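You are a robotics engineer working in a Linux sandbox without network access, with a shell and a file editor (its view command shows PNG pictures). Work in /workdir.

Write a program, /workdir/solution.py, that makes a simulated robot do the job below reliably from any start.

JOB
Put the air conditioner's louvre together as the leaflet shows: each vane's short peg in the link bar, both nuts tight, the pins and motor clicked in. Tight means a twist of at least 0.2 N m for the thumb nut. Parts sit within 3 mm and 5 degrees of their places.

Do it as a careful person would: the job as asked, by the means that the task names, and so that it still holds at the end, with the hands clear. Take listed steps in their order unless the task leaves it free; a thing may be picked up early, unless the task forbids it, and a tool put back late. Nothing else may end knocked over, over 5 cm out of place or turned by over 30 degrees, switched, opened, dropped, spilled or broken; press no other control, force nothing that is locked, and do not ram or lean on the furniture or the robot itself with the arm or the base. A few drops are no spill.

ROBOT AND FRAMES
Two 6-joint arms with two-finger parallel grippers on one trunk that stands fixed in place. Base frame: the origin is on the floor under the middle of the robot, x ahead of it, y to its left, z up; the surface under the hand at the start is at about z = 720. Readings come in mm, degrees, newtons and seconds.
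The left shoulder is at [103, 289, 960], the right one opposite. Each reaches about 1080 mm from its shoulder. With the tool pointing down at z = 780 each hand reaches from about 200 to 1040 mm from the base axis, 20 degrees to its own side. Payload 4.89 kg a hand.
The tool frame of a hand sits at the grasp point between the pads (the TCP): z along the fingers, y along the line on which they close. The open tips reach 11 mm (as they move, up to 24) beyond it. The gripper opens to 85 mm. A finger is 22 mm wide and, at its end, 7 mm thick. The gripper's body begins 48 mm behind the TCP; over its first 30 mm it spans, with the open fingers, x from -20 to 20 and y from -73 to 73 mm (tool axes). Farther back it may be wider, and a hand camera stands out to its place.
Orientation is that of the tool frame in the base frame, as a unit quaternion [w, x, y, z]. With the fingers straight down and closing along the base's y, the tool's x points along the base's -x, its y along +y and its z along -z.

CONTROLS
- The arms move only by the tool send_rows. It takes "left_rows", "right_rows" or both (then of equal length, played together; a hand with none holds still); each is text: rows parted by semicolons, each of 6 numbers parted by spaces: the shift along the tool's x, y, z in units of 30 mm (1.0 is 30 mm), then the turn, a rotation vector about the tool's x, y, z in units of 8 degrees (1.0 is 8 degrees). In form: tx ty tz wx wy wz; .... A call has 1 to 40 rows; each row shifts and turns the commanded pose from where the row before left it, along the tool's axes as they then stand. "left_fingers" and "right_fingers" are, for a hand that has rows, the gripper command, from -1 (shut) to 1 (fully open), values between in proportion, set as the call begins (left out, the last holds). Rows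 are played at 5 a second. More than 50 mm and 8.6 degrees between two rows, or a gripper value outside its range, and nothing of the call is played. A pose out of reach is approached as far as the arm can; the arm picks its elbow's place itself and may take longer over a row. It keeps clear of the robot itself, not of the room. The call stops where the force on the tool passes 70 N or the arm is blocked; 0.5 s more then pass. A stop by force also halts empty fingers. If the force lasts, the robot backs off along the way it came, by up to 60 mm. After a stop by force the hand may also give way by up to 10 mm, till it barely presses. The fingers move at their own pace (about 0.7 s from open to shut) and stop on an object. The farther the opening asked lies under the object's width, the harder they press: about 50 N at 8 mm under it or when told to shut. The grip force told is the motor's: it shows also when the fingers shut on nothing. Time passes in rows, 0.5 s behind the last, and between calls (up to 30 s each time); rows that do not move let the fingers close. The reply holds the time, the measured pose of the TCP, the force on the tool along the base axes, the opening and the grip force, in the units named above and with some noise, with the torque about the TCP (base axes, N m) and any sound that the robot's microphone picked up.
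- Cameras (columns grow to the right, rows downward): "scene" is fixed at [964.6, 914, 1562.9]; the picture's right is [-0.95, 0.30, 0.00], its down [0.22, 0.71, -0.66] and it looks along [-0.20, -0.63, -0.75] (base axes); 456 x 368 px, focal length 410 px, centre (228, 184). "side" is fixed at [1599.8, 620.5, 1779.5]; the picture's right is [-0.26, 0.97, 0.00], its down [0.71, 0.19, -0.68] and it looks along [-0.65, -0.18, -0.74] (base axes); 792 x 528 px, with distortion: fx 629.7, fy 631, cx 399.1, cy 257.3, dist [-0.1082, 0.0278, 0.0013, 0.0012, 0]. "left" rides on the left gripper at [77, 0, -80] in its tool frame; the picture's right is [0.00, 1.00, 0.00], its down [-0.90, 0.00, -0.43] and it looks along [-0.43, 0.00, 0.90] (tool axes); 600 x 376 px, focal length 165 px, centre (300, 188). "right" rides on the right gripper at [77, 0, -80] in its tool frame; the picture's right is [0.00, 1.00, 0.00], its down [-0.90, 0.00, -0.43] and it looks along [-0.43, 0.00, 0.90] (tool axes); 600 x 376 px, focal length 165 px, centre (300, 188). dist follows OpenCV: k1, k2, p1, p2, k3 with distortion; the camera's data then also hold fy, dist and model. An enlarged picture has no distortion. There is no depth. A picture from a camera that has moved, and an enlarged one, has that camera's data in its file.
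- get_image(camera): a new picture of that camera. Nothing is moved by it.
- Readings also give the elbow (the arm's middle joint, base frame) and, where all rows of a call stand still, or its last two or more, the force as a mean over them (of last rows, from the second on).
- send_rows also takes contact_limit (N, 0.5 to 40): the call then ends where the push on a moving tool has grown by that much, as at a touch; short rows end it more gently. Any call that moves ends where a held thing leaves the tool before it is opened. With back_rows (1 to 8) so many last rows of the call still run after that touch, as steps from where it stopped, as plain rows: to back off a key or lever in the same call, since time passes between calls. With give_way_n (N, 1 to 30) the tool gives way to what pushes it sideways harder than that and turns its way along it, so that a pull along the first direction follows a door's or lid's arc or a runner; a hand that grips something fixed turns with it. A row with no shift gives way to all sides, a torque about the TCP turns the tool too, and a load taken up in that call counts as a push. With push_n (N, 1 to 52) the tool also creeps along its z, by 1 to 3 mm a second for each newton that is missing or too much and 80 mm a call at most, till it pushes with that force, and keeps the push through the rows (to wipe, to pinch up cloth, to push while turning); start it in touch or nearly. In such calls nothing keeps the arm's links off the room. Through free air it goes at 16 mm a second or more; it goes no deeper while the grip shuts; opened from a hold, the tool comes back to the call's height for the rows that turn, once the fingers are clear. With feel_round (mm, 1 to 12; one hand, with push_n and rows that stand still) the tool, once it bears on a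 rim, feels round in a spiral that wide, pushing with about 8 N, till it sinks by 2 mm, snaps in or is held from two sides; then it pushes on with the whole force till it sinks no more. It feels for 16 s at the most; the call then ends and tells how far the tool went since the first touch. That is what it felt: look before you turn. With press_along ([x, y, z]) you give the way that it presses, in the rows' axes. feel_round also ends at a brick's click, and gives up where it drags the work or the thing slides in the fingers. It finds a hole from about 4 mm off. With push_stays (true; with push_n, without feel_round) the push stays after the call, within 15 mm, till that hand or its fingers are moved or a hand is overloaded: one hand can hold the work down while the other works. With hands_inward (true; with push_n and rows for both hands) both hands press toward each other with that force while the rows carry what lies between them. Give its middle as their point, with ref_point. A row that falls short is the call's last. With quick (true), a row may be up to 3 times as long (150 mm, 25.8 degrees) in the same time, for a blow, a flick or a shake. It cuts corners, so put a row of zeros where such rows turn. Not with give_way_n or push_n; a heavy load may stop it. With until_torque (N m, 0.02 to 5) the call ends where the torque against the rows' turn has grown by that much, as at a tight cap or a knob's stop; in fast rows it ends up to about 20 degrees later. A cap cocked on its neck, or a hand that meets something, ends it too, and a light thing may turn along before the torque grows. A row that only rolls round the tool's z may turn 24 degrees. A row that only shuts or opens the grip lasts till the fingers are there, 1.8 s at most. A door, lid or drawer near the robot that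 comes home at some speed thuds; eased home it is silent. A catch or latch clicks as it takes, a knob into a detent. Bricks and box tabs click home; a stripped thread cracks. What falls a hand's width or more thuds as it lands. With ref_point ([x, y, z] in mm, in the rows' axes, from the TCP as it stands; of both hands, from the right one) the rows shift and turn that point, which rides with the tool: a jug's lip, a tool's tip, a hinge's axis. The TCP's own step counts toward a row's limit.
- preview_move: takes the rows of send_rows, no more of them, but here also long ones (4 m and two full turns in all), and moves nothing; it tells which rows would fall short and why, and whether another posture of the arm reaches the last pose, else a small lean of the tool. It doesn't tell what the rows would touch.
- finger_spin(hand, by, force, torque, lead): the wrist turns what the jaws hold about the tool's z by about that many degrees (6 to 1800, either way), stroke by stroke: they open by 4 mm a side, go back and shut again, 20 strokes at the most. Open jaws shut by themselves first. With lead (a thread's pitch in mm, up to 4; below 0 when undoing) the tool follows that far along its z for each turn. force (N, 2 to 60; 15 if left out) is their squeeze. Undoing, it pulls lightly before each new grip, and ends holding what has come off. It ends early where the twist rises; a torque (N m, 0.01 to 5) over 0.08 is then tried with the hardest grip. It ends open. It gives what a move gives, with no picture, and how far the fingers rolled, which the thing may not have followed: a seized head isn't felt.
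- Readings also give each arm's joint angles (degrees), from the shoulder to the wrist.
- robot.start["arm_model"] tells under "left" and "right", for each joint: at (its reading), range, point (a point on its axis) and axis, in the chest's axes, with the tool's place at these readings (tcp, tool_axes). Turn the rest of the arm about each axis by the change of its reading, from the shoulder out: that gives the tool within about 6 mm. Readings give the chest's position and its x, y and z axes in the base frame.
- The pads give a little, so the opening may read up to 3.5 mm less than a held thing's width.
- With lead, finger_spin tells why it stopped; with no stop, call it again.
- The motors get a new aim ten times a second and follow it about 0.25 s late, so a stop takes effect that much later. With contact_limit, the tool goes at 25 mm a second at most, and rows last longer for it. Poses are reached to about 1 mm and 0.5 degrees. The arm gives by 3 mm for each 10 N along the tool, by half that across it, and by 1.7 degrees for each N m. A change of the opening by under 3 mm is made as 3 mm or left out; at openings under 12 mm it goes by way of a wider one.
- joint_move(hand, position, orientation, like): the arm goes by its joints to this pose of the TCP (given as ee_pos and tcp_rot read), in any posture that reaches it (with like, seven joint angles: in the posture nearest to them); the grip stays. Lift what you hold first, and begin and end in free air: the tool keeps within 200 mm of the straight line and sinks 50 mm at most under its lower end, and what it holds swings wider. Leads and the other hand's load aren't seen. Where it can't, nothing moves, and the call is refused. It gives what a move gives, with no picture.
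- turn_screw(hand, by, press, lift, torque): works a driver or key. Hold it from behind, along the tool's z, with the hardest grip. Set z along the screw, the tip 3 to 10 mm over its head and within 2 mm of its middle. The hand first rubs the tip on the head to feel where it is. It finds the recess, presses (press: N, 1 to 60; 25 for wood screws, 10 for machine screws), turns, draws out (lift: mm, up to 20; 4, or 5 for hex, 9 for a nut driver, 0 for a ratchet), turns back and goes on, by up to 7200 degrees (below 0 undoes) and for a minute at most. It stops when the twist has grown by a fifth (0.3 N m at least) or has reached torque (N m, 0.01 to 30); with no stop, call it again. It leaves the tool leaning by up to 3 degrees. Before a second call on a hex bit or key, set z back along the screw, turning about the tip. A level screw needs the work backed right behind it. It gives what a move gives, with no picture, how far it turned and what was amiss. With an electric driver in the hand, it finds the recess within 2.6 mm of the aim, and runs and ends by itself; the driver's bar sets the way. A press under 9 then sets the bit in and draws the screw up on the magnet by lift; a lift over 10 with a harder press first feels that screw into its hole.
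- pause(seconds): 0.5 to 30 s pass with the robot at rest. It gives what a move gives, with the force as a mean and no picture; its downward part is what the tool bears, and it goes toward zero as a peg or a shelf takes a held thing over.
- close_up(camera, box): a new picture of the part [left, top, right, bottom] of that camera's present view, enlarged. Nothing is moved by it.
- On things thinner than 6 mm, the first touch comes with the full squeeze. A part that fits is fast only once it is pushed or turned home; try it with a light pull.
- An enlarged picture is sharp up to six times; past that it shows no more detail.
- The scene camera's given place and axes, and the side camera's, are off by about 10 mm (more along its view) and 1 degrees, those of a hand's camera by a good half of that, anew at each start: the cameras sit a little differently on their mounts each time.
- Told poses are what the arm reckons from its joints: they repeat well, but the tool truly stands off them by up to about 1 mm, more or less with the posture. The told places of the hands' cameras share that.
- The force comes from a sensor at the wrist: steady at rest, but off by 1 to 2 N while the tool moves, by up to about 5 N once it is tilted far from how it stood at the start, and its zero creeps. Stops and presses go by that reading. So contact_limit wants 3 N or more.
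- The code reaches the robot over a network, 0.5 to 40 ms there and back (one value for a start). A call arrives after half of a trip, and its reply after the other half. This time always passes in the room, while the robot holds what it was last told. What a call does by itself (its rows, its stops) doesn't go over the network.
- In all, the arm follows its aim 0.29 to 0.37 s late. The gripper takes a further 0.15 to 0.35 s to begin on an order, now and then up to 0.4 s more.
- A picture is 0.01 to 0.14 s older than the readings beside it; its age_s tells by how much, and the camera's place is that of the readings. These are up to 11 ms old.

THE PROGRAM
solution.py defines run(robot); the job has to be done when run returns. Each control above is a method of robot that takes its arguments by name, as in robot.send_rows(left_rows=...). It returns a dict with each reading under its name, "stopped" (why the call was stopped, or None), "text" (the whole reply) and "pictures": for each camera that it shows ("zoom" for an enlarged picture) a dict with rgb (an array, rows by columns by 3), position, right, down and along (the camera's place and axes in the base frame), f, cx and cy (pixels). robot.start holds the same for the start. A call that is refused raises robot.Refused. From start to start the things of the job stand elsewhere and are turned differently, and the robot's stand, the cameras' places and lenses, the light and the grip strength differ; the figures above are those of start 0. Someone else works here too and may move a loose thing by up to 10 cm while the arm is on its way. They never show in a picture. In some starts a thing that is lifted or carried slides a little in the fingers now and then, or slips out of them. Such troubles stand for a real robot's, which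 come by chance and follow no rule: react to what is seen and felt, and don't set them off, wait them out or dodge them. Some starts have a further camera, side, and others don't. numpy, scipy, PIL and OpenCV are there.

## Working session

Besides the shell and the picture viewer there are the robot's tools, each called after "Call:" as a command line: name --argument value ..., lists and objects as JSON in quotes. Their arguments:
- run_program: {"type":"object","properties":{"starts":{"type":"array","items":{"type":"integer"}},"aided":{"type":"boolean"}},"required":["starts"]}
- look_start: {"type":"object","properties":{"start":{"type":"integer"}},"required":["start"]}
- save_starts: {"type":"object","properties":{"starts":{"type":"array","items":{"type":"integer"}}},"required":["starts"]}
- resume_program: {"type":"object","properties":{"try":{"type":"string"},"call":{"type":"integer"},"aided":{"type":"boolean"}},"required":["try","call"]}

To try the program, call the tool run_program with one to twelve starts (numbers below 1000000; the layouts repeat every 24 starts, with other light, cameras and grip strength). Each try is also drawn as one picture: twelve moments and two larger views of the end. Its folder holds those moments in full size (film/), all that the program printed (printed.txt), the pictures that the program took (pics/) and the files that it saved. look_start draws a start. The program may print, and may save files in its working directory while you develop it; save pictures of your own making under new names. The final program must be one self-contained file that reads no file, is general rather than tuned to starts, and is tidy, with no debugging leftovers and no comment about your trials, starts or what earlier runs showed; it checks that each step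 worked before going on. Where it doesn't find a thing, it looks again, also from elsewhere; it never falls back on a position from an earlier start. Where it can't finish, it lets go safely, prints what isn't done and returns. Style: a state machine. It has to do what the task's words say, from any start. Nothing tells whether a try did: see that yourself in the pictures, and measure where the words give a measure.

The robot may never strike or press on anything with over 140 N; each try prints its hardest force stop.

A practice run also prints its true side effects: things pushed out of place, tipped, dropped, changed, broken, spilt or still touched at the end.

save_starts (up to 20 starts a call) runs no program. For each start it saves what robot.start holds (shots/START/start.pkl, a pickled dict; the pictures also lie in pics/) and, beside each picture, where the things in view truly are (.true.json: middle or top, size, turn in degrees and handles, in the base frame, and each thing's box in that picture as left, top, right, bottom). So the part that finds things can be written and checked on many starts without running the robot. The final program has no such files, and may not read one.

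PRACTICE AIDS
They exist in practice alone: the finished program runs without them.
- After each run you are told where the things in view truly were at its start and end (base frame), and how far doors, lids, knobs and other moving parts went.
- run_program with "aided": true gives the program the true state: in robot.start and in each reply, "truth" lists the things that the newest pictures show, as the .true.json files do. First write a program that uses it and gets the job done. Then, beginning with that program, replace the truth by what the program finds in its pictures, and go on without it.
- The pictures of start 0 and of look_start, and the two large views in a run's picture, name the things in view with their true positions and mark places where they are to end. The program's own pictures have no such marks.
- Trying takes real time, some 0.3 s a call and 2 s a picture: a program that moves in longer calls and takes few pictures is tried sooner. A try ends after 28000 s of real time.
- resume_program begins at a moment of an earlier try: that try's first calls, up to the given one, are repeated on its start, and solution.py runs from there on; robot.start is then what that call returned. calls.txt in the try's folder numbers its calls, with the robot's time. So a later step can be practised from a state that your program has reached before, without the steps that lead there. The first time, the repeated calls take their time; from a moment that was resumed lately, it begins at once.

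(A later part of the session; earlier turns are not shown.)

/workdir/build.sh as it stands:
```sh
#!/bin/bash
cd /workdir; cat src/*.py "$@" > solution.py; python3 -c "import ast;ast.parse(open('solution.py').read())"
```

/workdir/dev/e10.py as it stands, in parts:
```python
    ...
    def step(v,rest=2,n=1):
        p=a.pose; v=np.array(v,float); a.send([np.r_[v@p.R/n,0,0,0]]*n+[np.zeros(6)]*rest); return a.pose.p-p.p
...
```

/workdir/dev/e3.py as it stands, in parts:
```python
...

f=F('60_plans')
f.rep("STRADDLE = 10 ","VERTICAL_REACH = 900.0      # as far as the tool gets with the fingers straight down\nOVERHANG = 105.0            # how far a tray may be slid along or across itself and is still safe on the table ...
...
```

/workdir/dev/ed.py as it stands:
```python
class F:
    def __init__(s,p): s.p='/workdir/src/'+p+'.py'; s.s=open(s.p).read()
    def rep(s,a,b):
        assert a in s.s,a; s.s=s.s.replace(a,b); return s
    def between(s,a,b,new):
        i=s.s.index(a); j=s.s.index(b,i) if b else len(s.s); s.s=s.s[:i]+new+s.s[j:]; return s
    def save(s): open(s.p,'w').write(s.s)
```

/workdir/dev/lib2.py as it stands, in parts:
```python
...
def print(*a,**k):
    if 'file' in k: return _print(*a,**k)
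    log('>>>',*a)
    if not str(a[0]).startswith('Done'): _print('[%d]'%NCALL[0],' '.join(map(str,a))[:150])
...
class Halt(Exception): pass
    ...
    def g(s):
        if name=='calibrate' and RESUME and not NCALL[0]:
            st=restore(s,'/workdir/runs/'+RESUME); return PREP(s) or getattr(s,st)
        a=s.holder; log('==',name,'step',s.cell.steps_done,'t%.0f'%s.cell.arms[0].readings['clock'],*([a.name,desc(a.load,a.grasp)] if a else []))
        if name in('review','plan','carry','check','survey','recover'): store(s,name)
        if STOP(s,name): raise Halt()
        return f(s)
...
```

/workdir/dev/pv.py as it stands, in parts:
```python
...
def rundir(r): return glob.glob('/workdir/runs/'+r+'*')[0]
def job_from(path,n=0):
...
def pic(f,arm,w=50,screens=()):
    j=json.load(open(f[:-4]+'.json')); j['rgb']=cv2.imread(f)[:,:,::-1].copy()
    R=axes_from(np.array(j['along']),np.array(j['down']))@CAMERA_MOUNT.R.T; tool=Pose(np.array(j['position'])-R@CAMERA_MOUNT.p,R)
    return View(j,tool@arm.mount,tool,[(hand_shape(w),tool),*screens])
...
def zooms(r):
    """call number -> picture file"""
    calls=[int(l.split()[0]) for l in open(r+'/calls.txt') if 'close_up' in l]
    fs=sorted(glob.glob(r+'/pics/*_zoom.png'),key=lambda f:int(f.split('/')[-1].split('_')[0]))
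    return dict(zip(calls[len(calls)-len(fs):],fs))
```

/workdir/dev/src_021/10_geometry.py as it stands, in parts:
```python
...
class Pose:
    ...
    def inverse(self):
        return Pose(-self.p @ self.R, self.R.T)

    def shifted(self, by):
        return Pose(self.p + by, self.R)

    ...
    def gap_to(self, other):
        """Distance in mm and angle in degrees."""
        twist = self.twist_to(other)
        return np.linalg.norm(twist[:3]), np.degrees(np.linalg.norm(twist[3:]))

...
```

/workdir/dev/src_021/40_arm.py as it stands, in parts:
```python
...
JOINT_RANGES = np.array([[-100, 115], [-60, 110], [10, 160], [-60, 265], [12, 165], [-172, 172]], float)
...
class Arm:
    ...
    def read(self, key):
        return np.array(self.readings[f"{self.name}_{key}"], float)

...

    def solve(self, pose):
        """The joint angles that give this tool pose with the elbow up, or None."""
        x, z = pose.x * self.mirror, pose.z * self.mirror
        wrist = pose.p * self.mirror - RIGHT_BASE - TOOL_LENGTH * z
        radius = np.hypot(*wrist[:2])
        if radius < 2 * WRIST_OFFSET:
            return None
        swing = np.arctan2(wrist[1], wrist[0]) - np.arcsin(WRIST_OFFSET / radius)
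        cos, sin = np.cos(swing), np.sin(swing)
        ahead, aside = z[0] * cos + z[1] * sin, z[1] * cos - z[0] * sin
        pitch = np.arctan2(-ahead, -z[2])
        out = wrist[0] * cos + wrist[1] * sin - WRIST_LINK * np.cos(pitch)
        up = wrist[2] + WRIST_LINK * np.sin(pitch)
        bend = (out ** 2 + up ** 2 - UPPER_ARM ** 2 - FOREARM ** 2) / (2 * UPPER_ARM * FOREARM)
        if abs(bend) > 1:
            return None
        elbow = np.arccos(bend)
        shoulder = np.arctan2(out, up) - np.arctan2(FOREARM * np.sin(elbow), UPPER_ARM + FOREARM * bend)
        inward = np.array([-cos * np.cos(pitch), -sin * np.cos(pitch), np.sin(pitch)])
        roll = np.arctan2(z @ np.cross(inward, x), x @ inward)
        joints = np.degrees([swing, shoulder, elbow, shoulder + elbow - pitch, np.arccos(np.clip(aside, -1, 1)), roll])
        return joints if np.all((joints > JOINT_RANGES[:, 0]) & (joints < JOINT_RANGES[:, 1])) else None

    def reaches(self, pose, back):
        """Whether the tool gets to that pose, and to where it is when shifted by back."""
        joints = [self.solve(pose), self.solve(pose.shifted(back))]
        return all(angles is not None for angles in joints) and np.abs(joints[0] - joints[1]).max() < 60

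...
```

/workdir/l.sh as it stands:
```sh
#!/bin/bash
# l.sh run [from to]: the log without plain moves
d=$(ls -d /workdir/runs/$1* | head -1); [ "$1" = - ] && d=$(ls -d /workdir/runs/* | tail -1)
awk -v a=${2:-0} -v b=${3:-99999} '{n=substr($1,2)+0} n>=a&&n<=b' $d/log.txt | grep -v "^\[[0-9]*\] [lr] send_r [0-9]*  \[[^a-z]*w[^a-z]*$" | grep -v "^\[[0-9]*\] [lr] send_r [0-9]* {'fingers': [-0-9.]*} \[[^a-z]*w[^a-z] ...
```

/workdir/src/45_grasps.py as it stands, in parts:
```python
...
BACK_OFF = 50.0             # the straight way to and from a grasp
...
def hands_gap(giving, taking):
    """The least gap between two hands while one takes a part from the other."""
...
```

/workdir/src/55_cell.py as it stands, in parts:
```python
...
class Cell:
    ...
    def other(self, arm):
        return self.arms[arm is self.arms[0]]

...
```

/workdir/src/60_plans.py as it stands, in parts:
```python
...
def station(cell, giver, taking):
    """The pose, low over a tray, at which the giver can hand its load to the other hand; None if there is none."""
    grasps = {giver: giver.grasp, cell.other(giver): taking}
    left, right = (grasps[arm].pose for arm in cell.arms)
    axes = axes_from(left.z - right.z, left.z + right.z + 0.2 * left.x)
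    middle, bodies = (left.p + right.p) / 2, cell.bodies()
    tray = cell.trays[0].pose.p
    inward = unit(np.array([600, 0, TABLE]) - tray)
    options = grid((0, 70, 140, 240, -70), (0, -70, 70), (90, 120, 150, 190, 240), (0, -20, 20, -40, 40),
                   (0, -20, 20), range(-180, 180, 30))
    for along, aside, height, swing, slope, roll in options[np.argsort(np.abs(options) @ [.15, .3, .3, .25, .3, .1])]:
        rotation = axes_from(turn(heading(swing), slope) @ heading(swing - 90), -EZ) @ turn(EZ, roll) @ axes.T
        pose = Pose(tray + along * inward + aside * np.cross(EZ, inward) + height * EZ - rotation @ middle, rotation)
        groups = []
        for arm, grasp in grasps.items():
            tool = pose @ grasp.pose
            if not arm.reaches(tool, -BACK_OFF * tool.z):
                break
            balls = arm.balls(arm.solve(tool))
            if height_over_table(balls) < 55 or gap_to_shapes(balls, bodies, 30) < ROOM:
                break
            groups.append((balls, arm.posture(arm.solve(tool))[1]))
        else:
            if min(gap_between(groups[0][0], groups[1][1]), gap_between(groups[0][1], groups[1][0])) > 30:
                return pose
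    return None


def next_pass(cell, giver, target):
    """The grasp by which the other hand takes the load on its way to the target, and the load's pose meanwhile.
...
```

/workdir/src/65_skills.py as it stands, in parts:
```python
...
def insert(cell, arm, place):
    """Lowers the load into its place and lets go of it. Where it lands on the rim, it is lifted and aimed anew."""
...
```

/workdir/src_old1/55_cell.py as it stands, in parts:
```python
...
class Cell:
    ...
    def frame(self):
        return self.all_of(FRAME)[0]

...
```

```bash
cd /workdir; for r in 111 112 113 115; do echo $r snaps $(grep -c snap runs/030_start$r/log.txt) $(grep -h "wall" runs/030_start$r/log.txt); done; grep -h "snap" runs/030_start11[12]/log.txt | sed "s/  */ /g; s/(left hand): //; s/the force on the tool changed by as much as.*asked/touch/" | cut -c1-120; W=170 ./l.sh 030_start111 790 830
```

```text
111 snaps 7 [876] wall 4651 cpu 344
112 snaps 7 [781] wall 4501 cpu 363
113 snaps 7 [770] wall 4234 cpu 324
115 snaps 7 [908] wall 4680 cpu 454
[493] l send_r 16 {'contact_limit': 40} [826.4 148.4 913.9] w0.0 F [-3.9 1.8 24.4] heard: snap
[536] l send_r 16 {'contact_limit': 40} [800.9 169.2 914. ] w0.0 F [-4.1 1.6 23.6] heard: snap
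[583] l send_r 17 {'contact_limit': 40} [774. 190.7 913.7] w0.0 F [-0.9 -0.5 20.5] heard: snap
[646] l send_r 17 {'contact_limit': 40} [720.7 232.7 913.6] w0.0 F [-1.2 -0.6 23.2] heard: snap
[706] l send_r 17 {'contact_limit': 40} [694.2 253.9 913.9] w0.0 F [-5. 0.1 22.8] heard: snap
[776] l send_r 17 {'contact_limit': 40} [666.5 274.9 914. ] w0.0 F [-6. 1. 24.7] heard: snap
[863] l send_r 18 {'contact_limit': 40} [747.4 211.5 921.1] w0.0 F [-7.1 2.3 32.8] heard: snap
[476] r send_r 17 {'contact_limit': 40} [677.1 93.6 913.3] w0.0 F [-4.3 -3.2 21.7] heard: snap
[518] l send_r 17 {'contact_limit': 40} [696.4 121.8 914. ] w0.0 F [-5.1 -1. 23.9] heard: snap
[561] l send_r 16 {'contact_limit': 40} [715.2 151. 913.7] w0.0 F [-4.5 -1.5 24.8] heard: snap
[622] l send_r 16 {'contact_limit': 40} [752. 207.9 913.6] w0.0 F [-5.6 1.4 28.5] heard: snap
[665] l send_r 16 {'contact_limit': 40} [770.6 236.2 913.9] w0.0 F [-4.3 -0.4 23.5] heard: snap
[725] l send_r 16 {'contact_limit': 40} [789.1 265.3 913.8] w0.0 F [-4.2 0.3 23.6] heard: snap
[768] l send_r 18 {'contact_limit': 40} [733.5 179.2 920.8] w0.0 F [-7.5 1.6 34.5] heard: snap
[793] r send_r 10 {cl: 4.0} [359.5 72.1 755.7] w40.8 F [-0.9 1.7 -0.7] 
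[795] r send_r 5 {cl: 20} [359.3 71.9 775.2] w27.6 F [-0.9 1.4 -1.5] 
[797] fit locate_load motor q0.94 d [-0.15 0.3 0.31] [-1.64 -0.45 -0.11]
[797] == carry step 17 t2014 right grip0 slant 91 tips [2.7 0. 9.6]
[799] fit locate_load motor q0.97 d [-0.01 -0.01 0.04] [0.04 -0.01 -0.02]
[801] fit locate_load motor q0.97 d [0. 0. -0.01] [-0.02 0.02 -0.02]
[803] fit locate_load motor q0.95 d [0. -0. -0.] [0.01 0. 0.02]
[803] >>> Setback: the motor does not keep its place in the right hand
[803] == recover step 17 t2020 right grip0 slant 91 tips [2.6 0. 9.6]
[803] == carry step 17 t2020 right grip0 slant 91 tips [2.6 0. 9.6]
[805] fit locate_load motor q0.97 d [-0. -0. 0.] [0.01 -0.01 0. ]
[807] fit locate_load motor q0.97 d [0. 0. -0.] [-0.01 0.01 -0. ]
[809] fit locate_load motor q0.97 d [-0. 0. -0.] [-0. -0. 0.]
[809] >>> Setback: the motor does not keep its place in the right hand
[809] == recover step 17 t2024 right grip0 slant 91 tips [2.6 0. 9.6]
[809] == carry step 17 t2024 right grip0 slant 91 tips [2.6 0. 9.6]
[811] fit locate_load motor q0.97 d [0. 0. -0.] [-0.01 -0. -0.02]
[813] fit locate_load motor q0.90 d [-0.3 0.3 -0.73] [-0.03 0.81 0.13]
[815] l send_r 10 {cl: 4.0} [526.9 0.1 809.1] w40.0 F [2.6 0.4 1.2] 
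[820] fit locate_load motor q0.99 d [-0.29 0.06 -0.3 ] [-0.68 0.06 -0.01]
[820] == carry step 17 t2045 left grip0 slant 0 tips [0.1 -0.4 3. ]
[823] l send_r 13 {cl: 4.0} [525.5 3.3 760.3] w28.1 F [-0.2 0.6 -1.1] 
[825] == plan step 17 t2065
[825] == choose step 17 t2065
[829] inspected [542.81 13. 736.24] motor 533,11,737/89 q78
[829] pick right grip0 slant 89 tips [9. 0.1 9.5] lean 0 open 41 cost 26 [533.56 11.91 737.05] cpu 1.7
[829] == take step 17 t2070
```

View /workdir/runs/030_start111/film.png

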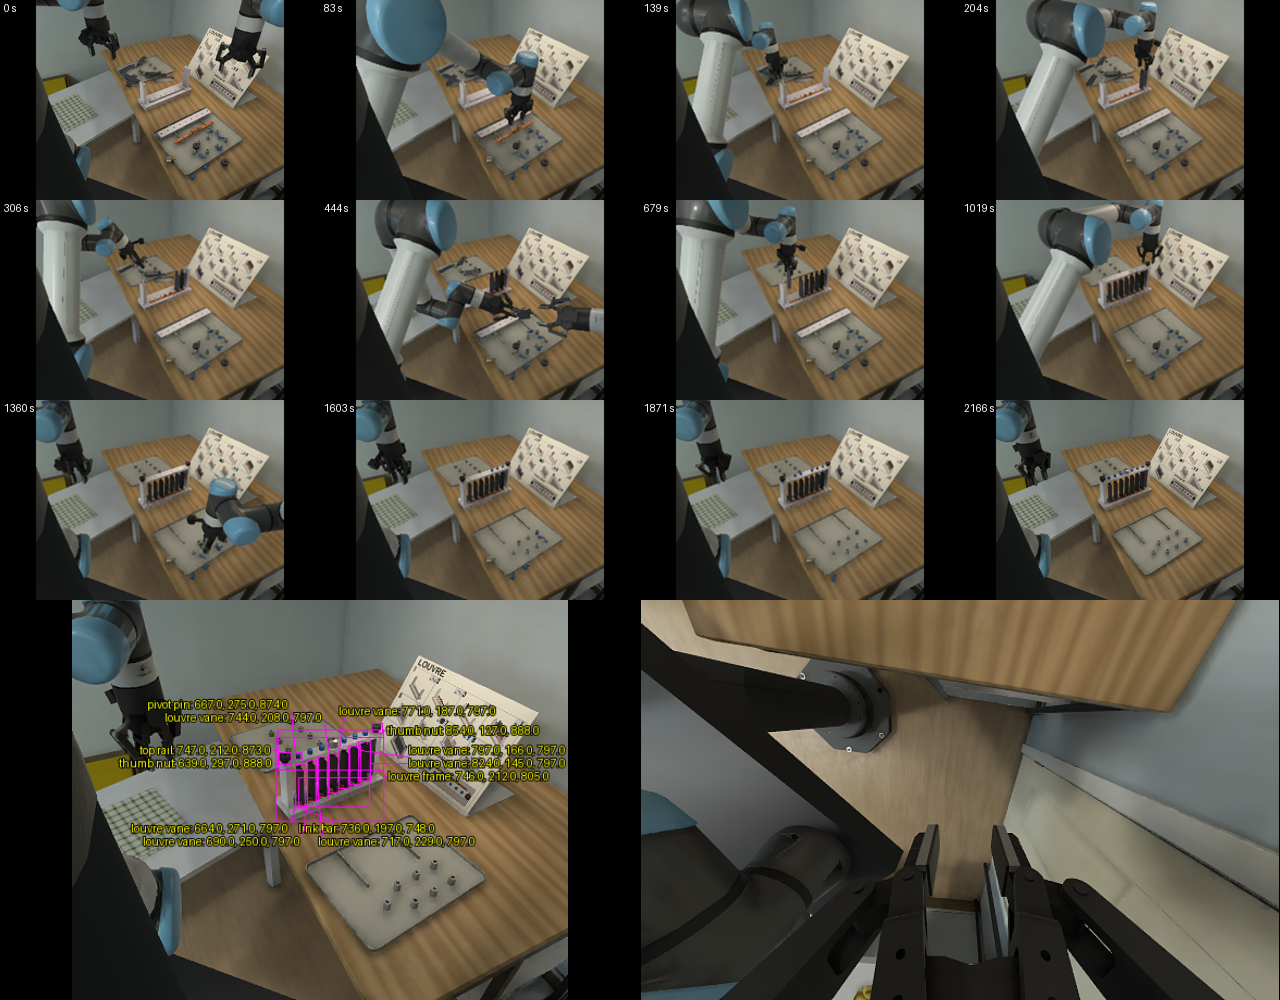

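```bash
cd /workdir; cat > /tmp/t.py <<'EOF'
exec(open('/workdir/dev/pv.py').read())
r=rundir('030_start111')
for n in (797,803,809):
    j=job_from(r+'/states/%d.pkl'%n); c=j.cell; g=j.holder; t=c.other(g)
    taking,pose=next_pass(c,g,c.frame.pose@j.step[1])
    tool=pose@taking.pose
    print(n,hands_gap(g.grasp,taking),t.solve(tool),t.solve(tool.shifted(-BACK_OFF*tool.z)),g.solve(pose@g.grasp.pose))
EOF
python3 /tmp/t.py; cat src/50_planning.py
```

```text
797 2.2684332112603656 [  12.54   30.42  116.56  151.76   44.12 -163.65] [   8.59   24.29  117.45  142.44   43.93 -169.32] [ 10.02  28.55 118.09 148.82  43.97 104.34]
803 2.2739411256260365 [  12.54   30.42  116.56  151.76   44.12 -163.63] [   8.59   24.29  117.45  142.44   43.93 -169.29] [ 10.02  28.55 118.09 148.82  43.97 104.36]
809 2.2719678981798737 [  12.54   30.42  116.56  151.76   44.12 -163.63] [   8.59   24.29  117.45  142.44   43.93 -169.3 ] [ 10.02  28.55 118.09 148.82  43.97 104.36]


# ---------------------------------------------------------------- ways through the room

ROOM = 25.0     # the gap that is kept on the way


def sweep(arm, start, end):
    """Joint angles from start to end, a row apart."""
    if np.abs(end - start).max() < 0.01:
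        return []
    poses = [arm.posture(joints)[0] for joints in np.linspace(start, end, 7)]
    pace = max((np.array(a.gap_to(b)) / [ROW_SHIFT, ROW_TURN]).max() for a, b in zip(poses, poses[1:]))
    return list(np.linspace(start, end, int(6.2 * pace) + 2)[1:])


def detours(arm, joints):
    """Postures near this one: raised, lowered, or with the tool drawn back along the fingers."""
    pose = arm.posture(joints)[0]
    raised = [joints - angle * np.array([0, 1, 0, 1, 0, 0]) for angle in (0, 4, 9, 16, 26, -4, -9)]
    drawn_back = [arm.solve(pose.shifted(-back * pose.z)) for back in (70, 160)]
    return [stop for stop in raised + drawn_back if stop is not None and stop[3] > JOINT_RANGES[3, 0] - 5]


def shortest_way(arm, stops, is_clear):
    """Joint angles from the first of the stops to the second, by way of others where need be; or None."""
    lengths, legs = np.linalg.norm(stops[:, None] - stops, axis=2) + 1, {}
    while True:
        before, path = dijkstra(lengths, indices=0, return_predecessors=True)[1], [1]
        if before[1] < 0:
            return None
        while path[0]:
            path.insert(0, before[path[0]])
        for a, b in zip(path, path[1:]):
            if (a, b) not in legs:
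                legs[a, b] = sweep(arm, stops[a], stops[b])
                if not all(map(is_clear, reversed(legs[a, b]))):
                    lengths[a, b] = lengths[b, a] = 0
                    break
        else:
            return [joints for leg in zip(path, path[1:]) for joints in legs[leg]]


def route(arm, end, clearance):
    """Tool poses that lead to these joint angles, round what stands in the way; None if there is no way.

    Where the arm begins or ends close to something, the gap that is kept grows with the turn from there."""
    ends = np.array([arm.joints, end])
    gaps = np.array([clearance(joints) - 2 for joints in ends])
    stops = [*detours(arm, ends[0])[1:], *detours(arm, end)[1:], *detours(arm, ends.mean(0))]
    for growth in (1.0, 0.0):
        def is_clear(joints):
            return clearance(joints) >= min(ROOM, *(gaps + growth * np.abs(ends - joints).max(1)))

        way = shortest_way(arm, np.array([*ends, *filter(is_clear, stops)]), is_clear)
        if way is not None:
            return [arm.posture(joints)[0] for joints in way]
    return None
```

```bash
cd /workdir; awk '{n=substr($1,2)+0} n>=797&&n<=816' runs/030_start111/log.txt | grep -v "fit \|==" | cut -c1-150; cat > /tmp/t.py <<'EOF'
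exec(open('/workdir/dev/pv.py').read())
r=rundir('030_start111'); Z=zooms(r)
for n,z in ((797,799),(803,805),(809,811)):
    j=job_from(r+'/states/%d.pkl'%n); c=j.cell; g=j.holder; t=c.other(g)
    taking,pose=next_pass(c,g,c.frame.pose@j.step[1])
    v=pic(Z[z],g); want=pose@g.grasp.pose
    tool=v.tool@g.grasp.pose.inverse()@taking.pose
    print(n,want.p,v.tool.p,want.gap_to(v.tool),t.solve(tool),t.solve(tool.shifted(-BACK_OFF*tool.z)))
EOF
python3 /tmp/t.py
```

```text
[798] r send_r 13  [519.6 -25.4 811.8] w27.6 F [ 2.4  2.5 -3. ]  
[800] r send_r 2  [519.5 -25.3 811.8] w27.6 F [ 2.7  2.1 -3. ]  
[802] r send_r 2  [519.1 -24.2 811.6] w27.6 F [ 2.7  1.9 -2.8]  
[803] >>> Setback: the motor does not keep its place in the right hand
[804] r send_r 2  [520.3 -24.9 811.4] w27.6 F [ 2.7  1.8 -3. ]  
[806] r send_r 2  [520.3 -24.8 811.4] w27.6 F [ 2.6  1.8 -3.1]  
[808] r send_r 2  [519.4 -25.1 811.4] w27.6 F [ 2.8  2.1 -3.2]  
[809] >>> Setback: the motor does not keep its place in the right hand
[810] r send_r 2  [519.3 -25.  811.4] w27.6 F [ 2.8  2.2 -3.6]  
[812] l send_r 29 {'fingers': -0.04} [559.8  27.5 836.3] w40.0 F [1.7 0.1 0.9]  
[814] l send_r 3  [543.4  12.5 822.7] w40.0 F [1.9 0.7 1.1]  
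[815] l send_r 10 {'contact_limit': 4.0} [526.9   0.1 809.1] w40.0 F [2.6 0.4 1.2]  
[816] l send_r 4 {'fingers': -0.58} [527.9   0.9 809.4] w28.1 F [3.4 1.8 0.8]  
797 [523.33 -25.16 841.84] [519.42 -25.22 811.48] (np.float64(30.609079074235556), np.float64(35.95075901182174)) None [ 11.23  44.97  79.33  80.13  50.38 169.53]
803 [523.34 -25.17 841.85] [520.41 -24.73 811.65] (np.float64(30.33972357261606), np.float64(35.88595981468066)) None [ 11.15  45.    79.25  80.09  50.38 169.52]
809 [523.34 -25.17 841.85] [519.45 -25.01 811.31] (np.float64(30.784921975740325), np.float64(35.92847914189899)) [ 13.92  45.18  84.48  86.95  48.51 171.29] [ 11.21  45.13  79.15  79.89  50.38 168.7 ]
```

```bash
cd /workdir; cat > /tmp/e.py <<'EOF'
import sys; sys.path.insert(0,'/workdir/dev')
from ed import F
f=F('40_arm')
f.rep('''    def solve(self, pose):
        """The joint angles that give this tool pose with the elbow up, or None."""''','''    def solve(self, pose, spare=0.0):
        """The joint angles that give this tool pose with the elbow up and that much of their ranges spare, or None."""''')
f.rep('''        return joints if np.all((joints > JOINT_RANGES[:, 0]) & (joints < JOINT_RANGES[:, 1])) else None''','''        return joints if np.minimum(joints - JOINT_RANGES[:, 0], JOINT_RANGES[:, 1] - joints).min() > spare else None''')
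f.rep('''    def reaches(self, pose, back):''','''    def reaches(self, pose, back, spare=0.0):''')
f.rep('''        joints = [self.solve(pose), self.solve(pose.shifted(back))]''','''        joints = [self.solve(pose, spare), self.solve(pose.shifted(back), spare)]''')
f.save()
f=F('60_plans')
f.rep('''            if not arm.reaches(tool, -BACK_OFF * tool.z):
                break
            balls = arm.balls''','''            if not arm.reaches(tool, -BACK_OFF * tool.z, spare=4):
                break
            balls = arm.balls''')
f.save()
EOF
python3 /tmp/e.py; awk 'length>120{print FILENAME": "FNR": "$0}' src/*.py; ./build.sh dev/lib2.py; W=170 ./l.sh 030_start115 160 180; W=170 ./l.sh 030_start115 885 908 | grep -v "swing x\|fit frame"
```

```text
[161] fit locate_load vane q0.61 d [0.18 0.01 0.29] [0.11 -0.26 -2.53]
[163] fit locate_load vane q0.52 d [-0.27 -1.39 0.78] [0.57 -0.66 -0.34]
[166] r send_r 10 {cl: 4.0} [513.8 -35.4 809.4] w51.5 F [-0.2 0.5 -0.2] 
[167] r send_r 4 {'fingers': -0.23} [514.5 -35.1 809.6] w37.1 F [0.8 0.9 -0.8] STOP row 4 the held thing left the tool; the commanded pose is now the meas 
[171] >>> Setback: the vane is not in the right hand as it should be
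[171] == recover step 3 t397 right grip3 slant 135 tips [-6.8 4.6 32.5]
[171] == survey step 3 t397
[885] == check step 17 t2302
[886] fit fitted motor q0.99 d [-0.33 -0. 0.28] [0.04 -0.05 -0. ]
[886] >>> Done: motor (18 of 18)
[886] == plan step 18 t2302
[886] == review step 18 t2302
[892] >>> swings 0.2 -0.2 -0.1 0.1 -1.4 -0.7 0.2
[892] == put_back step 18 t2315
[894] fit remeasure vane tray q0.80 d [0.09 -0.01 -0. ] [0. -0.01 0.1 ]
[896] l send_r 10 {cl: 4.0} [757.9 458.8 753.5] w31.0 F [-0.1 -0.4 -0.4] 
[898] l send_r 33 {cl: 25} [886.1 470.2 753.7] w16.6 F [-0.2 -0.8 -0.7] 
[901] fit remeasure vane tray q0.76 d [5.8 -7.28 0. ] [-0.01 0.02 -7.4 ]
[901] == review step 18 t2338
[907] >>> swings 0.0 -0.6 -2.8 0.1 -1.4 -0.7 0.2
[907] == finish step 18 t2347
[908] >>> The louvre is together.
[908] wall 4680 cpu 454
```

Call:
run_program --starts '[116,117,118,119]'

```text
start 116: the program ran to its end; ended at 2402 s after 937 calls; force stops 0; side effects: none; picture: runs/031_start116/film.png
truly, at the start (base frame, mm): louvre frame middle [723.0, 179.0, 805.0], turned -166.0 degrees; link bar middle [523.0, -21.0, 748.0], turned -45.0 degrees; louvre vane middle [904.0, 545.0, 733.0], turned 135.0 degrees; louvre vane middle [783.0, 463.0, 734.0], turned 134.0 degrees; louvre vane middle [891.0, 331.0, 733.0], turned -135.0 degrees; louvre vane middle [1012.0, 446.0, 734.0], turned -62.0 degrees; louvre vane middle [1006.0, 544.0, 733.0], turned -135.0 degrees; louvre vane middle [867.0, 450.0, 730.0], turned -38.0 degrees; louvre vane middle [1018.0, 342.0, 730.0], turned 143.0 degrees; top rail middle [569.0, 25.0, 741.0], turned -45.0 degrees; thumb nut middle [547.0, -99.0, 734.0], turned 115.0 degrees; thumb nut middle [436.0, 149.0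, 730.0], turned -4.0 degrees; pivot pin middle [330.0, 42.0, 727.0], turned 83.0 degrees; pivot pin middle [389.0, 99.0, 727.0], turned -155.0 degrees; pivot pin middle [460.0, -15.0, 731.0], turned 106.0 degrees; pivot pin middle [459.0, -140.0, 731.0], turned 38.0 degrees
truly, at the end (base frame, mm): louvre frame middle [723.0, 180.0, 805.0], turned -166.0 degrees; link bar middle [728.0, 163.0, 748.0], turned -166.0 degrees; louvre vane middle [725.0, 175.0, 797.0], turned -167.0 degrees; louvre vane middle [824.0, 200.0, 797.0], turned -166.0 degrees; louvre vane middle [757.0, 183.0, 797.0], turned -165.0 degrees; louvre vane middle [659.0, 159.0, 797.0], turned -165.0 degrees; louvre vane middle [692.0, 167.0, 797.0], turned -165.0 degrees; louvre vane middle [790.0, 192.0, 797.0], turned -167.0 degrees; louvre vane middle [626.0, 150.0, 797.0], turned -165.0 degrees; top rail middle [724.0, 180.0, 873.0], turned 14.0 degrees; thumb nut middle [591.0, 146.0, 888.0], turned -130.0 degrees; thumb nut middle [856.0, 213.0, 888.0], turned -129.0 degrees; pivot pin middle [823.0, 204.0, 874.0], turned -175.0 degrees; pivot pin middle [658.0, 163.0, 874.0], turned -179.0 degrees; pivot pin middle [757.0, 188.0, 875.0], turned 180.0 degrees; pivot pin middle [625.0, 155.0, 874.0], turned 148.0 degrees
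[503] Setback: the fingers did not get hold of the pin
[563] Setback: the fingers did not get hold of the pin
[623] Setback: the fingers did not get hold of the pin
[640] Setback: the fingers did not get hold of the pin
[785] Setback: the fingers did not get hold of the pin
[858] Setback: the left arm has no clear way
[860] Setback: the left arm has no clear way
[862] Setback: the left arm has no clear way
[880] Setback: the left arm has no clear way
[882] Setback: the left arm has no clear way
[884] Setback: the left arm has no clear way
[936] swings 0.7 -1.4 0.3 -1.3 0.8 0.2 0.9
[937] The louvre is together.

start 117: the program ran to its end; ended at 2274 s after 872 calls; force stops 0; side effects: none; picture: runs/031_start117/film.png
truly, at the start (base frame, mm): louvre frame middle [735.0, 197.0, 805.0], turned 106.0 degrees; link bar middle [523.0, -21.0, 748.0], turned -45.0 degrees; louvre vane middle [810.0, 412.0, 733.0], turned -135.0 degrees; louvre vane middle [968.0, 554.0, 734.0], turned 45.0 degrees; louvre vane middle [1027.0, 523.0, 733.0], turned -135.0 degrees; louvre vane middle [904.0, 306.0, 734.0], turned -135.0 degrees; louvre vane middle [1082.0, 442.0, 733.0], turned 40.0 degrees; louvre vane middle [853.0, 510.0, 733.0], turned 135.0 degrees; louvre vane middle [1091.0, 332.0, 734.0], turned -45.0 degrees; top rail middle [569.0, 25.0, 741.0], turned -45.0 degrees; thumb nut middle [414.0, -131.0, 732.0], turned -41.0 degrees; thumb nut middle [525.0, 141.0, 732.0], turned 84.0 degrees; pivot pin middle [484.0, -130.0, 731.0], turned -6.0 degrees; pivot pin middle [461.0, -19.0, 731.0], turned 53.0 degrees; pivot pin middle [544.0, -120.0, 741.0], turned -45.0 degrees; pivot pin middle [363.0, 43.0, 734.0], turned -45.0 degrees
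truly, at the end (base frame, mm): louvre frame middle [736.0, 198.0, 805.0], turned 106.0 degrees; link bar middle [719.0, 193.0, 748.0], turned 106.0 degrees; louvre vane middle [760.0, 99.0, 797.0], turned 106.0 degrees; louvre vane middle [731.0, 196.0, 797.0], turned 107.0 degrees; louvre vane middle [722.0, 229.0, 797.0], turned 106.0 degrees; louvre vane middle [741.0, 164.0, 797.0], turned 106.0 degrees; louvre vane middle [702.0, 294.0, 797.0], turned 107.0 degrees; louvre vane middle [751.0, 131.0, 797.0], turned 108.0 degrees; louvre vane middle [712.0, 261.0, 797.0], turned 106.0 degrees; top rail middle [735.0, 197.0, 873.0], turned -74.0 degrees; thumb nut middle [775.0, 66.0, 888.0], turned 19.0 degrees; thumb nut middle [697.0, 329.0, 888.0], turned 133.0 degrees; pivot pin middle [726.0, 230.0, 874.0], turned 104.0 degrees; pivot pin middle [706.0, 295.0, 874.0], turned 80.0 degrees; pivot pin middle [745.0, 165.0, 874.0], turned -23.0 degrees; pivot pin middle [755.0, 132.0, 874.0], turned -83.0 degrees
[604] Setback: the fingers did not get down to the pin
[683] Setback: the pin is no longer where it was seen
[824] swings 0.1 1.9 1.4 0.6 -1.0 -4.4 -3.6
[851] swings -0.3 1.8 0.7 0.6 -0.9 -1.5 0.7
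[871] swings -0.1 2.1 0.6 0.6 -0.9 -2.1 0.7
[872] The louvre is together.

start 118: the program ran to its end; ended at 1820 s after 768 calls; force stops 0; side effects: none; picture: runs/031_start118/film.png
truly, at the start (base frame, mm): louvre frame middle [725.0, 166.0, 805.0], turned -73.0 degrees; link bar middle [523.0, -21.0, 748.0], turned -45.0 degrees; louvre vane middle [791.0, 376.0, 732.0], turned 45.0 degrees; louvre vane middle [926.0, 382.0, 735.0], turned -153.0 degrees; louvre vane middle [1085.0, 463.0, 733.0], turned -135.0 degrees; louvre vane middle [866.0, 511.0, 733.0], turned 104.0 degrees; louvre vane middle [1032.0, 521.0, 733.0], turned -135.0 degrees; louvre vane middle [816.0, 485.0, 734.0], turned 134.0 degrees; louvre vane middle [871.0, 328.0, 734.0], turned -135.0 degrees; top rail middle [569.0, 25.0, 741.0], turned -45.0 degrees; thumb nut middle [422.0, 26.0, 734.0], turned 109.0 degrees; thumb nut middle [349.0, 64.0, 730.0], turned 35.0 degrees; pivot pin middle [480.0, -13.0, 731.0], turned -47.0 degrees; pivot pin middle [381.0, 94.0, 727.0], turned 105.0 degrees; pivot pin middle [428.0, 85.0, 731.0], turned 76.0 degrees; pivot pin middle [375.0, -18.0, 731.0], turned -2.0 degrees
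truly, at the end (base frame, mm): louvre frame middle [725.0, 166.0, 805.0], turned -73.0 degrees; link bar middle [741.0, 171.0, 748.0], turned 107.0 degrees; louvre vane middle [699.0, 265.0, 797.0], turned -72.0 degrees; louvre vane middle [718.0, 200.0, 797.0], turned -71.0 degrees; louvre vane middle [739.0, 135.0, 797.0], turned -72.0 degrees; louvre vane middle [709.0, 232.0, 797.0], turned -71.0 degrees; louvre vane middle [749.0, 103.0, 797.0], turned -71.0 degrees; louvre vane middle [764.0, 561.0, 436.0], turned -148.0 degrees; louvre vane middle [729.0, 168.0, 797.0], turned -72.0 degrees; top rail middle [569.0, 25.0, 741.0], turned -45.0 degrees; thumb nut middle [422.0, 26.0, 734.0], turned 109.0 degrees; thumb nut middle [349.0, 64.0, 730.0], turned 35.0 degrees; pivot pin middle [480.0, -13.0, 731.0], turned -47.0 degrees; pivot pin middle [381.0, 94.0, 727.0], turned 105.0 degrees; pivot pin middle [428.0, 85.0, 731.0], turned 76.0 degrees; pivot pin middle [375.0, -18.0, 731.0], turned -2.0 degrees
[105] Setback: the vane did not come up
[390] Setback: no hand gets at the vane
[394] Setback: the vane is not where it was seen
[488] Setback: no hand gets at the vane
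[492] Setback: the vane is not where it was seen
[588] Setback: the vane is not where it was seen
[674] Setback: no vane is in sight
[767] Setback: the vane is not where it was seen
[768] Not done: vane, top rail, thumb nut, thumb nut, pin, pin, pin, pin, pin, pin, motor

start 119: the program ran to its end; ended at 2417 s after 937 calls; force stops 0; side effects: none; picture: runs/031_start119/film.png
truly, at the start (base frame, mm): louvre frame middle [687.0, 199.0, 805.0], turned 142.0 degrees; link bar middle [534.0, -17.0, 748.0], turned -47.0 degrees; louvre vane middle [1005.0, 312.0, 738.0], turned 13.0 degrees; louvre vane middle [815.0, 279.0, 726.0], turned 91.0 degrees; louvre vane middle [895.0, 534.0, 733.0], turned 132.0 degrees; louvre vane middle [1022.0, 470.0, 733.0], turned 41.0 degrees; louvre vane middle [916.0, 362.0, 730.0], turned -36.0 degrees; louvre vane middle [813.0, 474.0, 733.0], turned 131.0 degrees; louvre vane middle [1016.0, 345.0, 733.0], turned -34.0 degrees; top rail middle [582.0, 27.0, 741.0], turned -47.0 degrees; thumb nut middle [409.0, 41.0, 734.0], turned -47.0 degrees; thumb nut middle [365.0, -80.0, 730.0], turned 125.0 degrees; pivot pin middle [312.0, -1.0, 727.0], turned -152.0 degrees; pivot pin middle [426.0, 87.0, 731.0], turned -17.0 degrees; pivot pin middle [443.0, -88.0, 731.0], turned 81.0 degrees; pivot pin middle [333.0, 32.0, 727.0], turned 153.0 degrees
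truly, at the end (base frame, mm): louvre frame middle [686.0, 198.0, 805.0], turned 141.0 degrees; link bar middle [675.0, 185.0, 748.0], turned 142.0 degrees; louvre vane middle [657.0, 216.0, 797.0], turned 142.0 degrees; louvre vane middle [763.0, 131.0, 797.0], turned 142.0 degrees; louvre vane middle [710.0, 174.0, 797.0], turned 141.0 degrees; louvre vane middle [630.0, 237.0, 797.0], turned 142.0 degrees; louvre vane middle [683.0, 195.0, 797.0], turned 143.0 degrees; louvre vane middle [736.0, 152.0, 797.0], turned 141.0 degrees; louvre vane middle [603.0, 258.0, 797.0], turned 142.0 degrees; top rail middle [686.0, 197.0, 873.0], turned -39.0 degrees; thumb nut middle [579.0, 284.0, 888.0], turned -85.0 degrees; thumb nut middle [793.0, 113.0, 888.0], turned 25.0 degrees; pivot pin middle [633.0, 240.0, 874.0], turned 84.0 degrees; pivot pin middle [766.0, 134.0, 874.0], turned 132.0 degrees; pivot pin middle [659.0, 219.0, 874.0], turned 132.0 degrees; pivot pin middle [606.0, 261.0, 875.0], turned 90.0 degrees
[342] Setback: the vane did not come up
[491] Setback: the thumb nut did not come tight
[806] Setback: the fingers did not get hold of the pin
[923] swings 0.9 0.3 -1.0 0.8 -0.4 -0.9 1.4
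[936] swings 0.9 0.3 -1.0 0.9 0.1 -0.3 -0.4
[937] The louvre is together.
```

```bash
cd /workdir; W=170 ./l.sh 031_start118 85 135 | head -70; grep -n "thud\|heard" runs/031_start118/log.txt | cut -c1-200 | head
```

```text
[86] fit locate_load vane q0.95 d [0.11 0.08 -0.06] [0.02 -0.06 0.5 ]
[86] fit frame frame q0.98 d [-1.03 0.08 -0.06] [0. -0.03 -0.22]
[88] l send_r 12 {cl: 12} [699.2 265.4 854.3] w38.9 F [-0.4 -0.3 3.7] 
[89] fit locate_load vane q0.95 d [-0.25 -0.09 0.32] [0.05 0.45 0.59]
[89] fit frame frame q0.93 d [0.77 -0.05 -0.21] [0.01 -0.01 0.35]
[91] == check step 1 t227
[92] fit frame frame q0.93 d [0.23 0.15 0.11] [0. -0. 0.01]
[92] fit fitted vane q0.91 d [-0.47 0.14 -0.97] [-0.04 0.32 -0.31]
[92] >>> Done: vane (2 of 18)
[92] == plan step 2 t227
[92] == choose step 2 t227
[96] inspected [817.41 481.68 733.12] vane 817,481,732/88 q93; vane 866,513,733/91 q91
[96] pick left grip1 slant 89 tips [9. 0.4 124. ] lean 1 open 28 cost 36 [817.69 481.64 732.87] cpu 5.4
[96] == take step 2 t232
[98] fit pick_up vane q0.91 d [0.1 0.7 0.13] [-1.14 1.97 0.15]
[100] l send_r 10 {cl: 4.0} [794.4 550.7 751.4] w27.5 F [-0.1 -0.1 0.8] 
[102] l send_r 5 {cl: 20} [794.3 551.1 771.4] w14.8 F [0. 0. -0.9] 
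[103] l send_r 3 [794. 550.9 816.8] w7.6 F [-0.2 0. -0.3] STOP row 3 the held thing left the tool; the commanded pose is now the measu 
[104] l send_r 4 {'fingers': -0.63} [794.1 551. 816.7] w15.7 F [0. 0.1 -0.7] heard: thud
[105] >>> Setback: the vane did not come up
[105] == recover step 2 t261
[105] == plan step 2 t261
[105] == choose step 2 t261
[109] inspected [817.69 481.64 732.87] vane 863,461,751/98 q49; vane 866,513,733/92 q89
[109] pick left grip0 slant 89 tips [5. 4.8 97.5] lean 2 open 52 cost 67 [866.25 513.1 733.93] cpu 4.5
[109] == take step 2 t266
[111] fit pick_up vane q0.83 d [0.28 1.28 0.23] [-0.85 0.47 -0.35]
[113] l send_r 10 {cl: 4.0} [867.6 466.9 751. ] w51.7 F [-0.1 -0.1 0.1] 
[115] l send_r 5 {cl: 20} [867.6 466.7 770.6] w38.9 F [0.1 0. -0.5] 
[117] fit locate_load vane q0.89 d [-0.49 -0.05 0.5 ] [-0.09 -0.34 -0.44]
[117] == carry step 2 t292 left grip0 slant 89 tips [3.9 4.6 97.4]
[119] fit locate_load vane q0.84 d [-0.06 0.06 0.14] [-0.05 -0.04 -0.06]
[121] fit locate_load vane q0.93 d [1.52 -0.4 -0.87] [-0.38 0.56 0.07]
[123] r send_r 10 {cl: 4.0} [492.6 -62.7 896.6] w51.7 F [-0.9 1.1 2.4] 
[128] fit locate_load vane q0.97 d [-0.77 0.19 0.68] [0.61 0.26 0.35]
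[128] == carry step 2 t320 right grip3 slant 134 tips [-6.5 4.5 32.6]
[130] fit locate_load vane q0.99 d [-0. -0.12 0.04] [-0.76 0.08 -0.61]
[132] fit locate_load vane q0.83 d [0.36 0.15 -2.14] [-1.92 -0.37 -1.58]
[134] l send_r 10 {cl: 4.0} [508.3 7.8 854.2] w51.7 F [1.8 -1.6 2.1] 
124:[104] l send_r 4 {'fingers': -0.63} [794.1 551.  816.7] w15.7 F [ 0.   0.1 -0.7]  heard: thud
```

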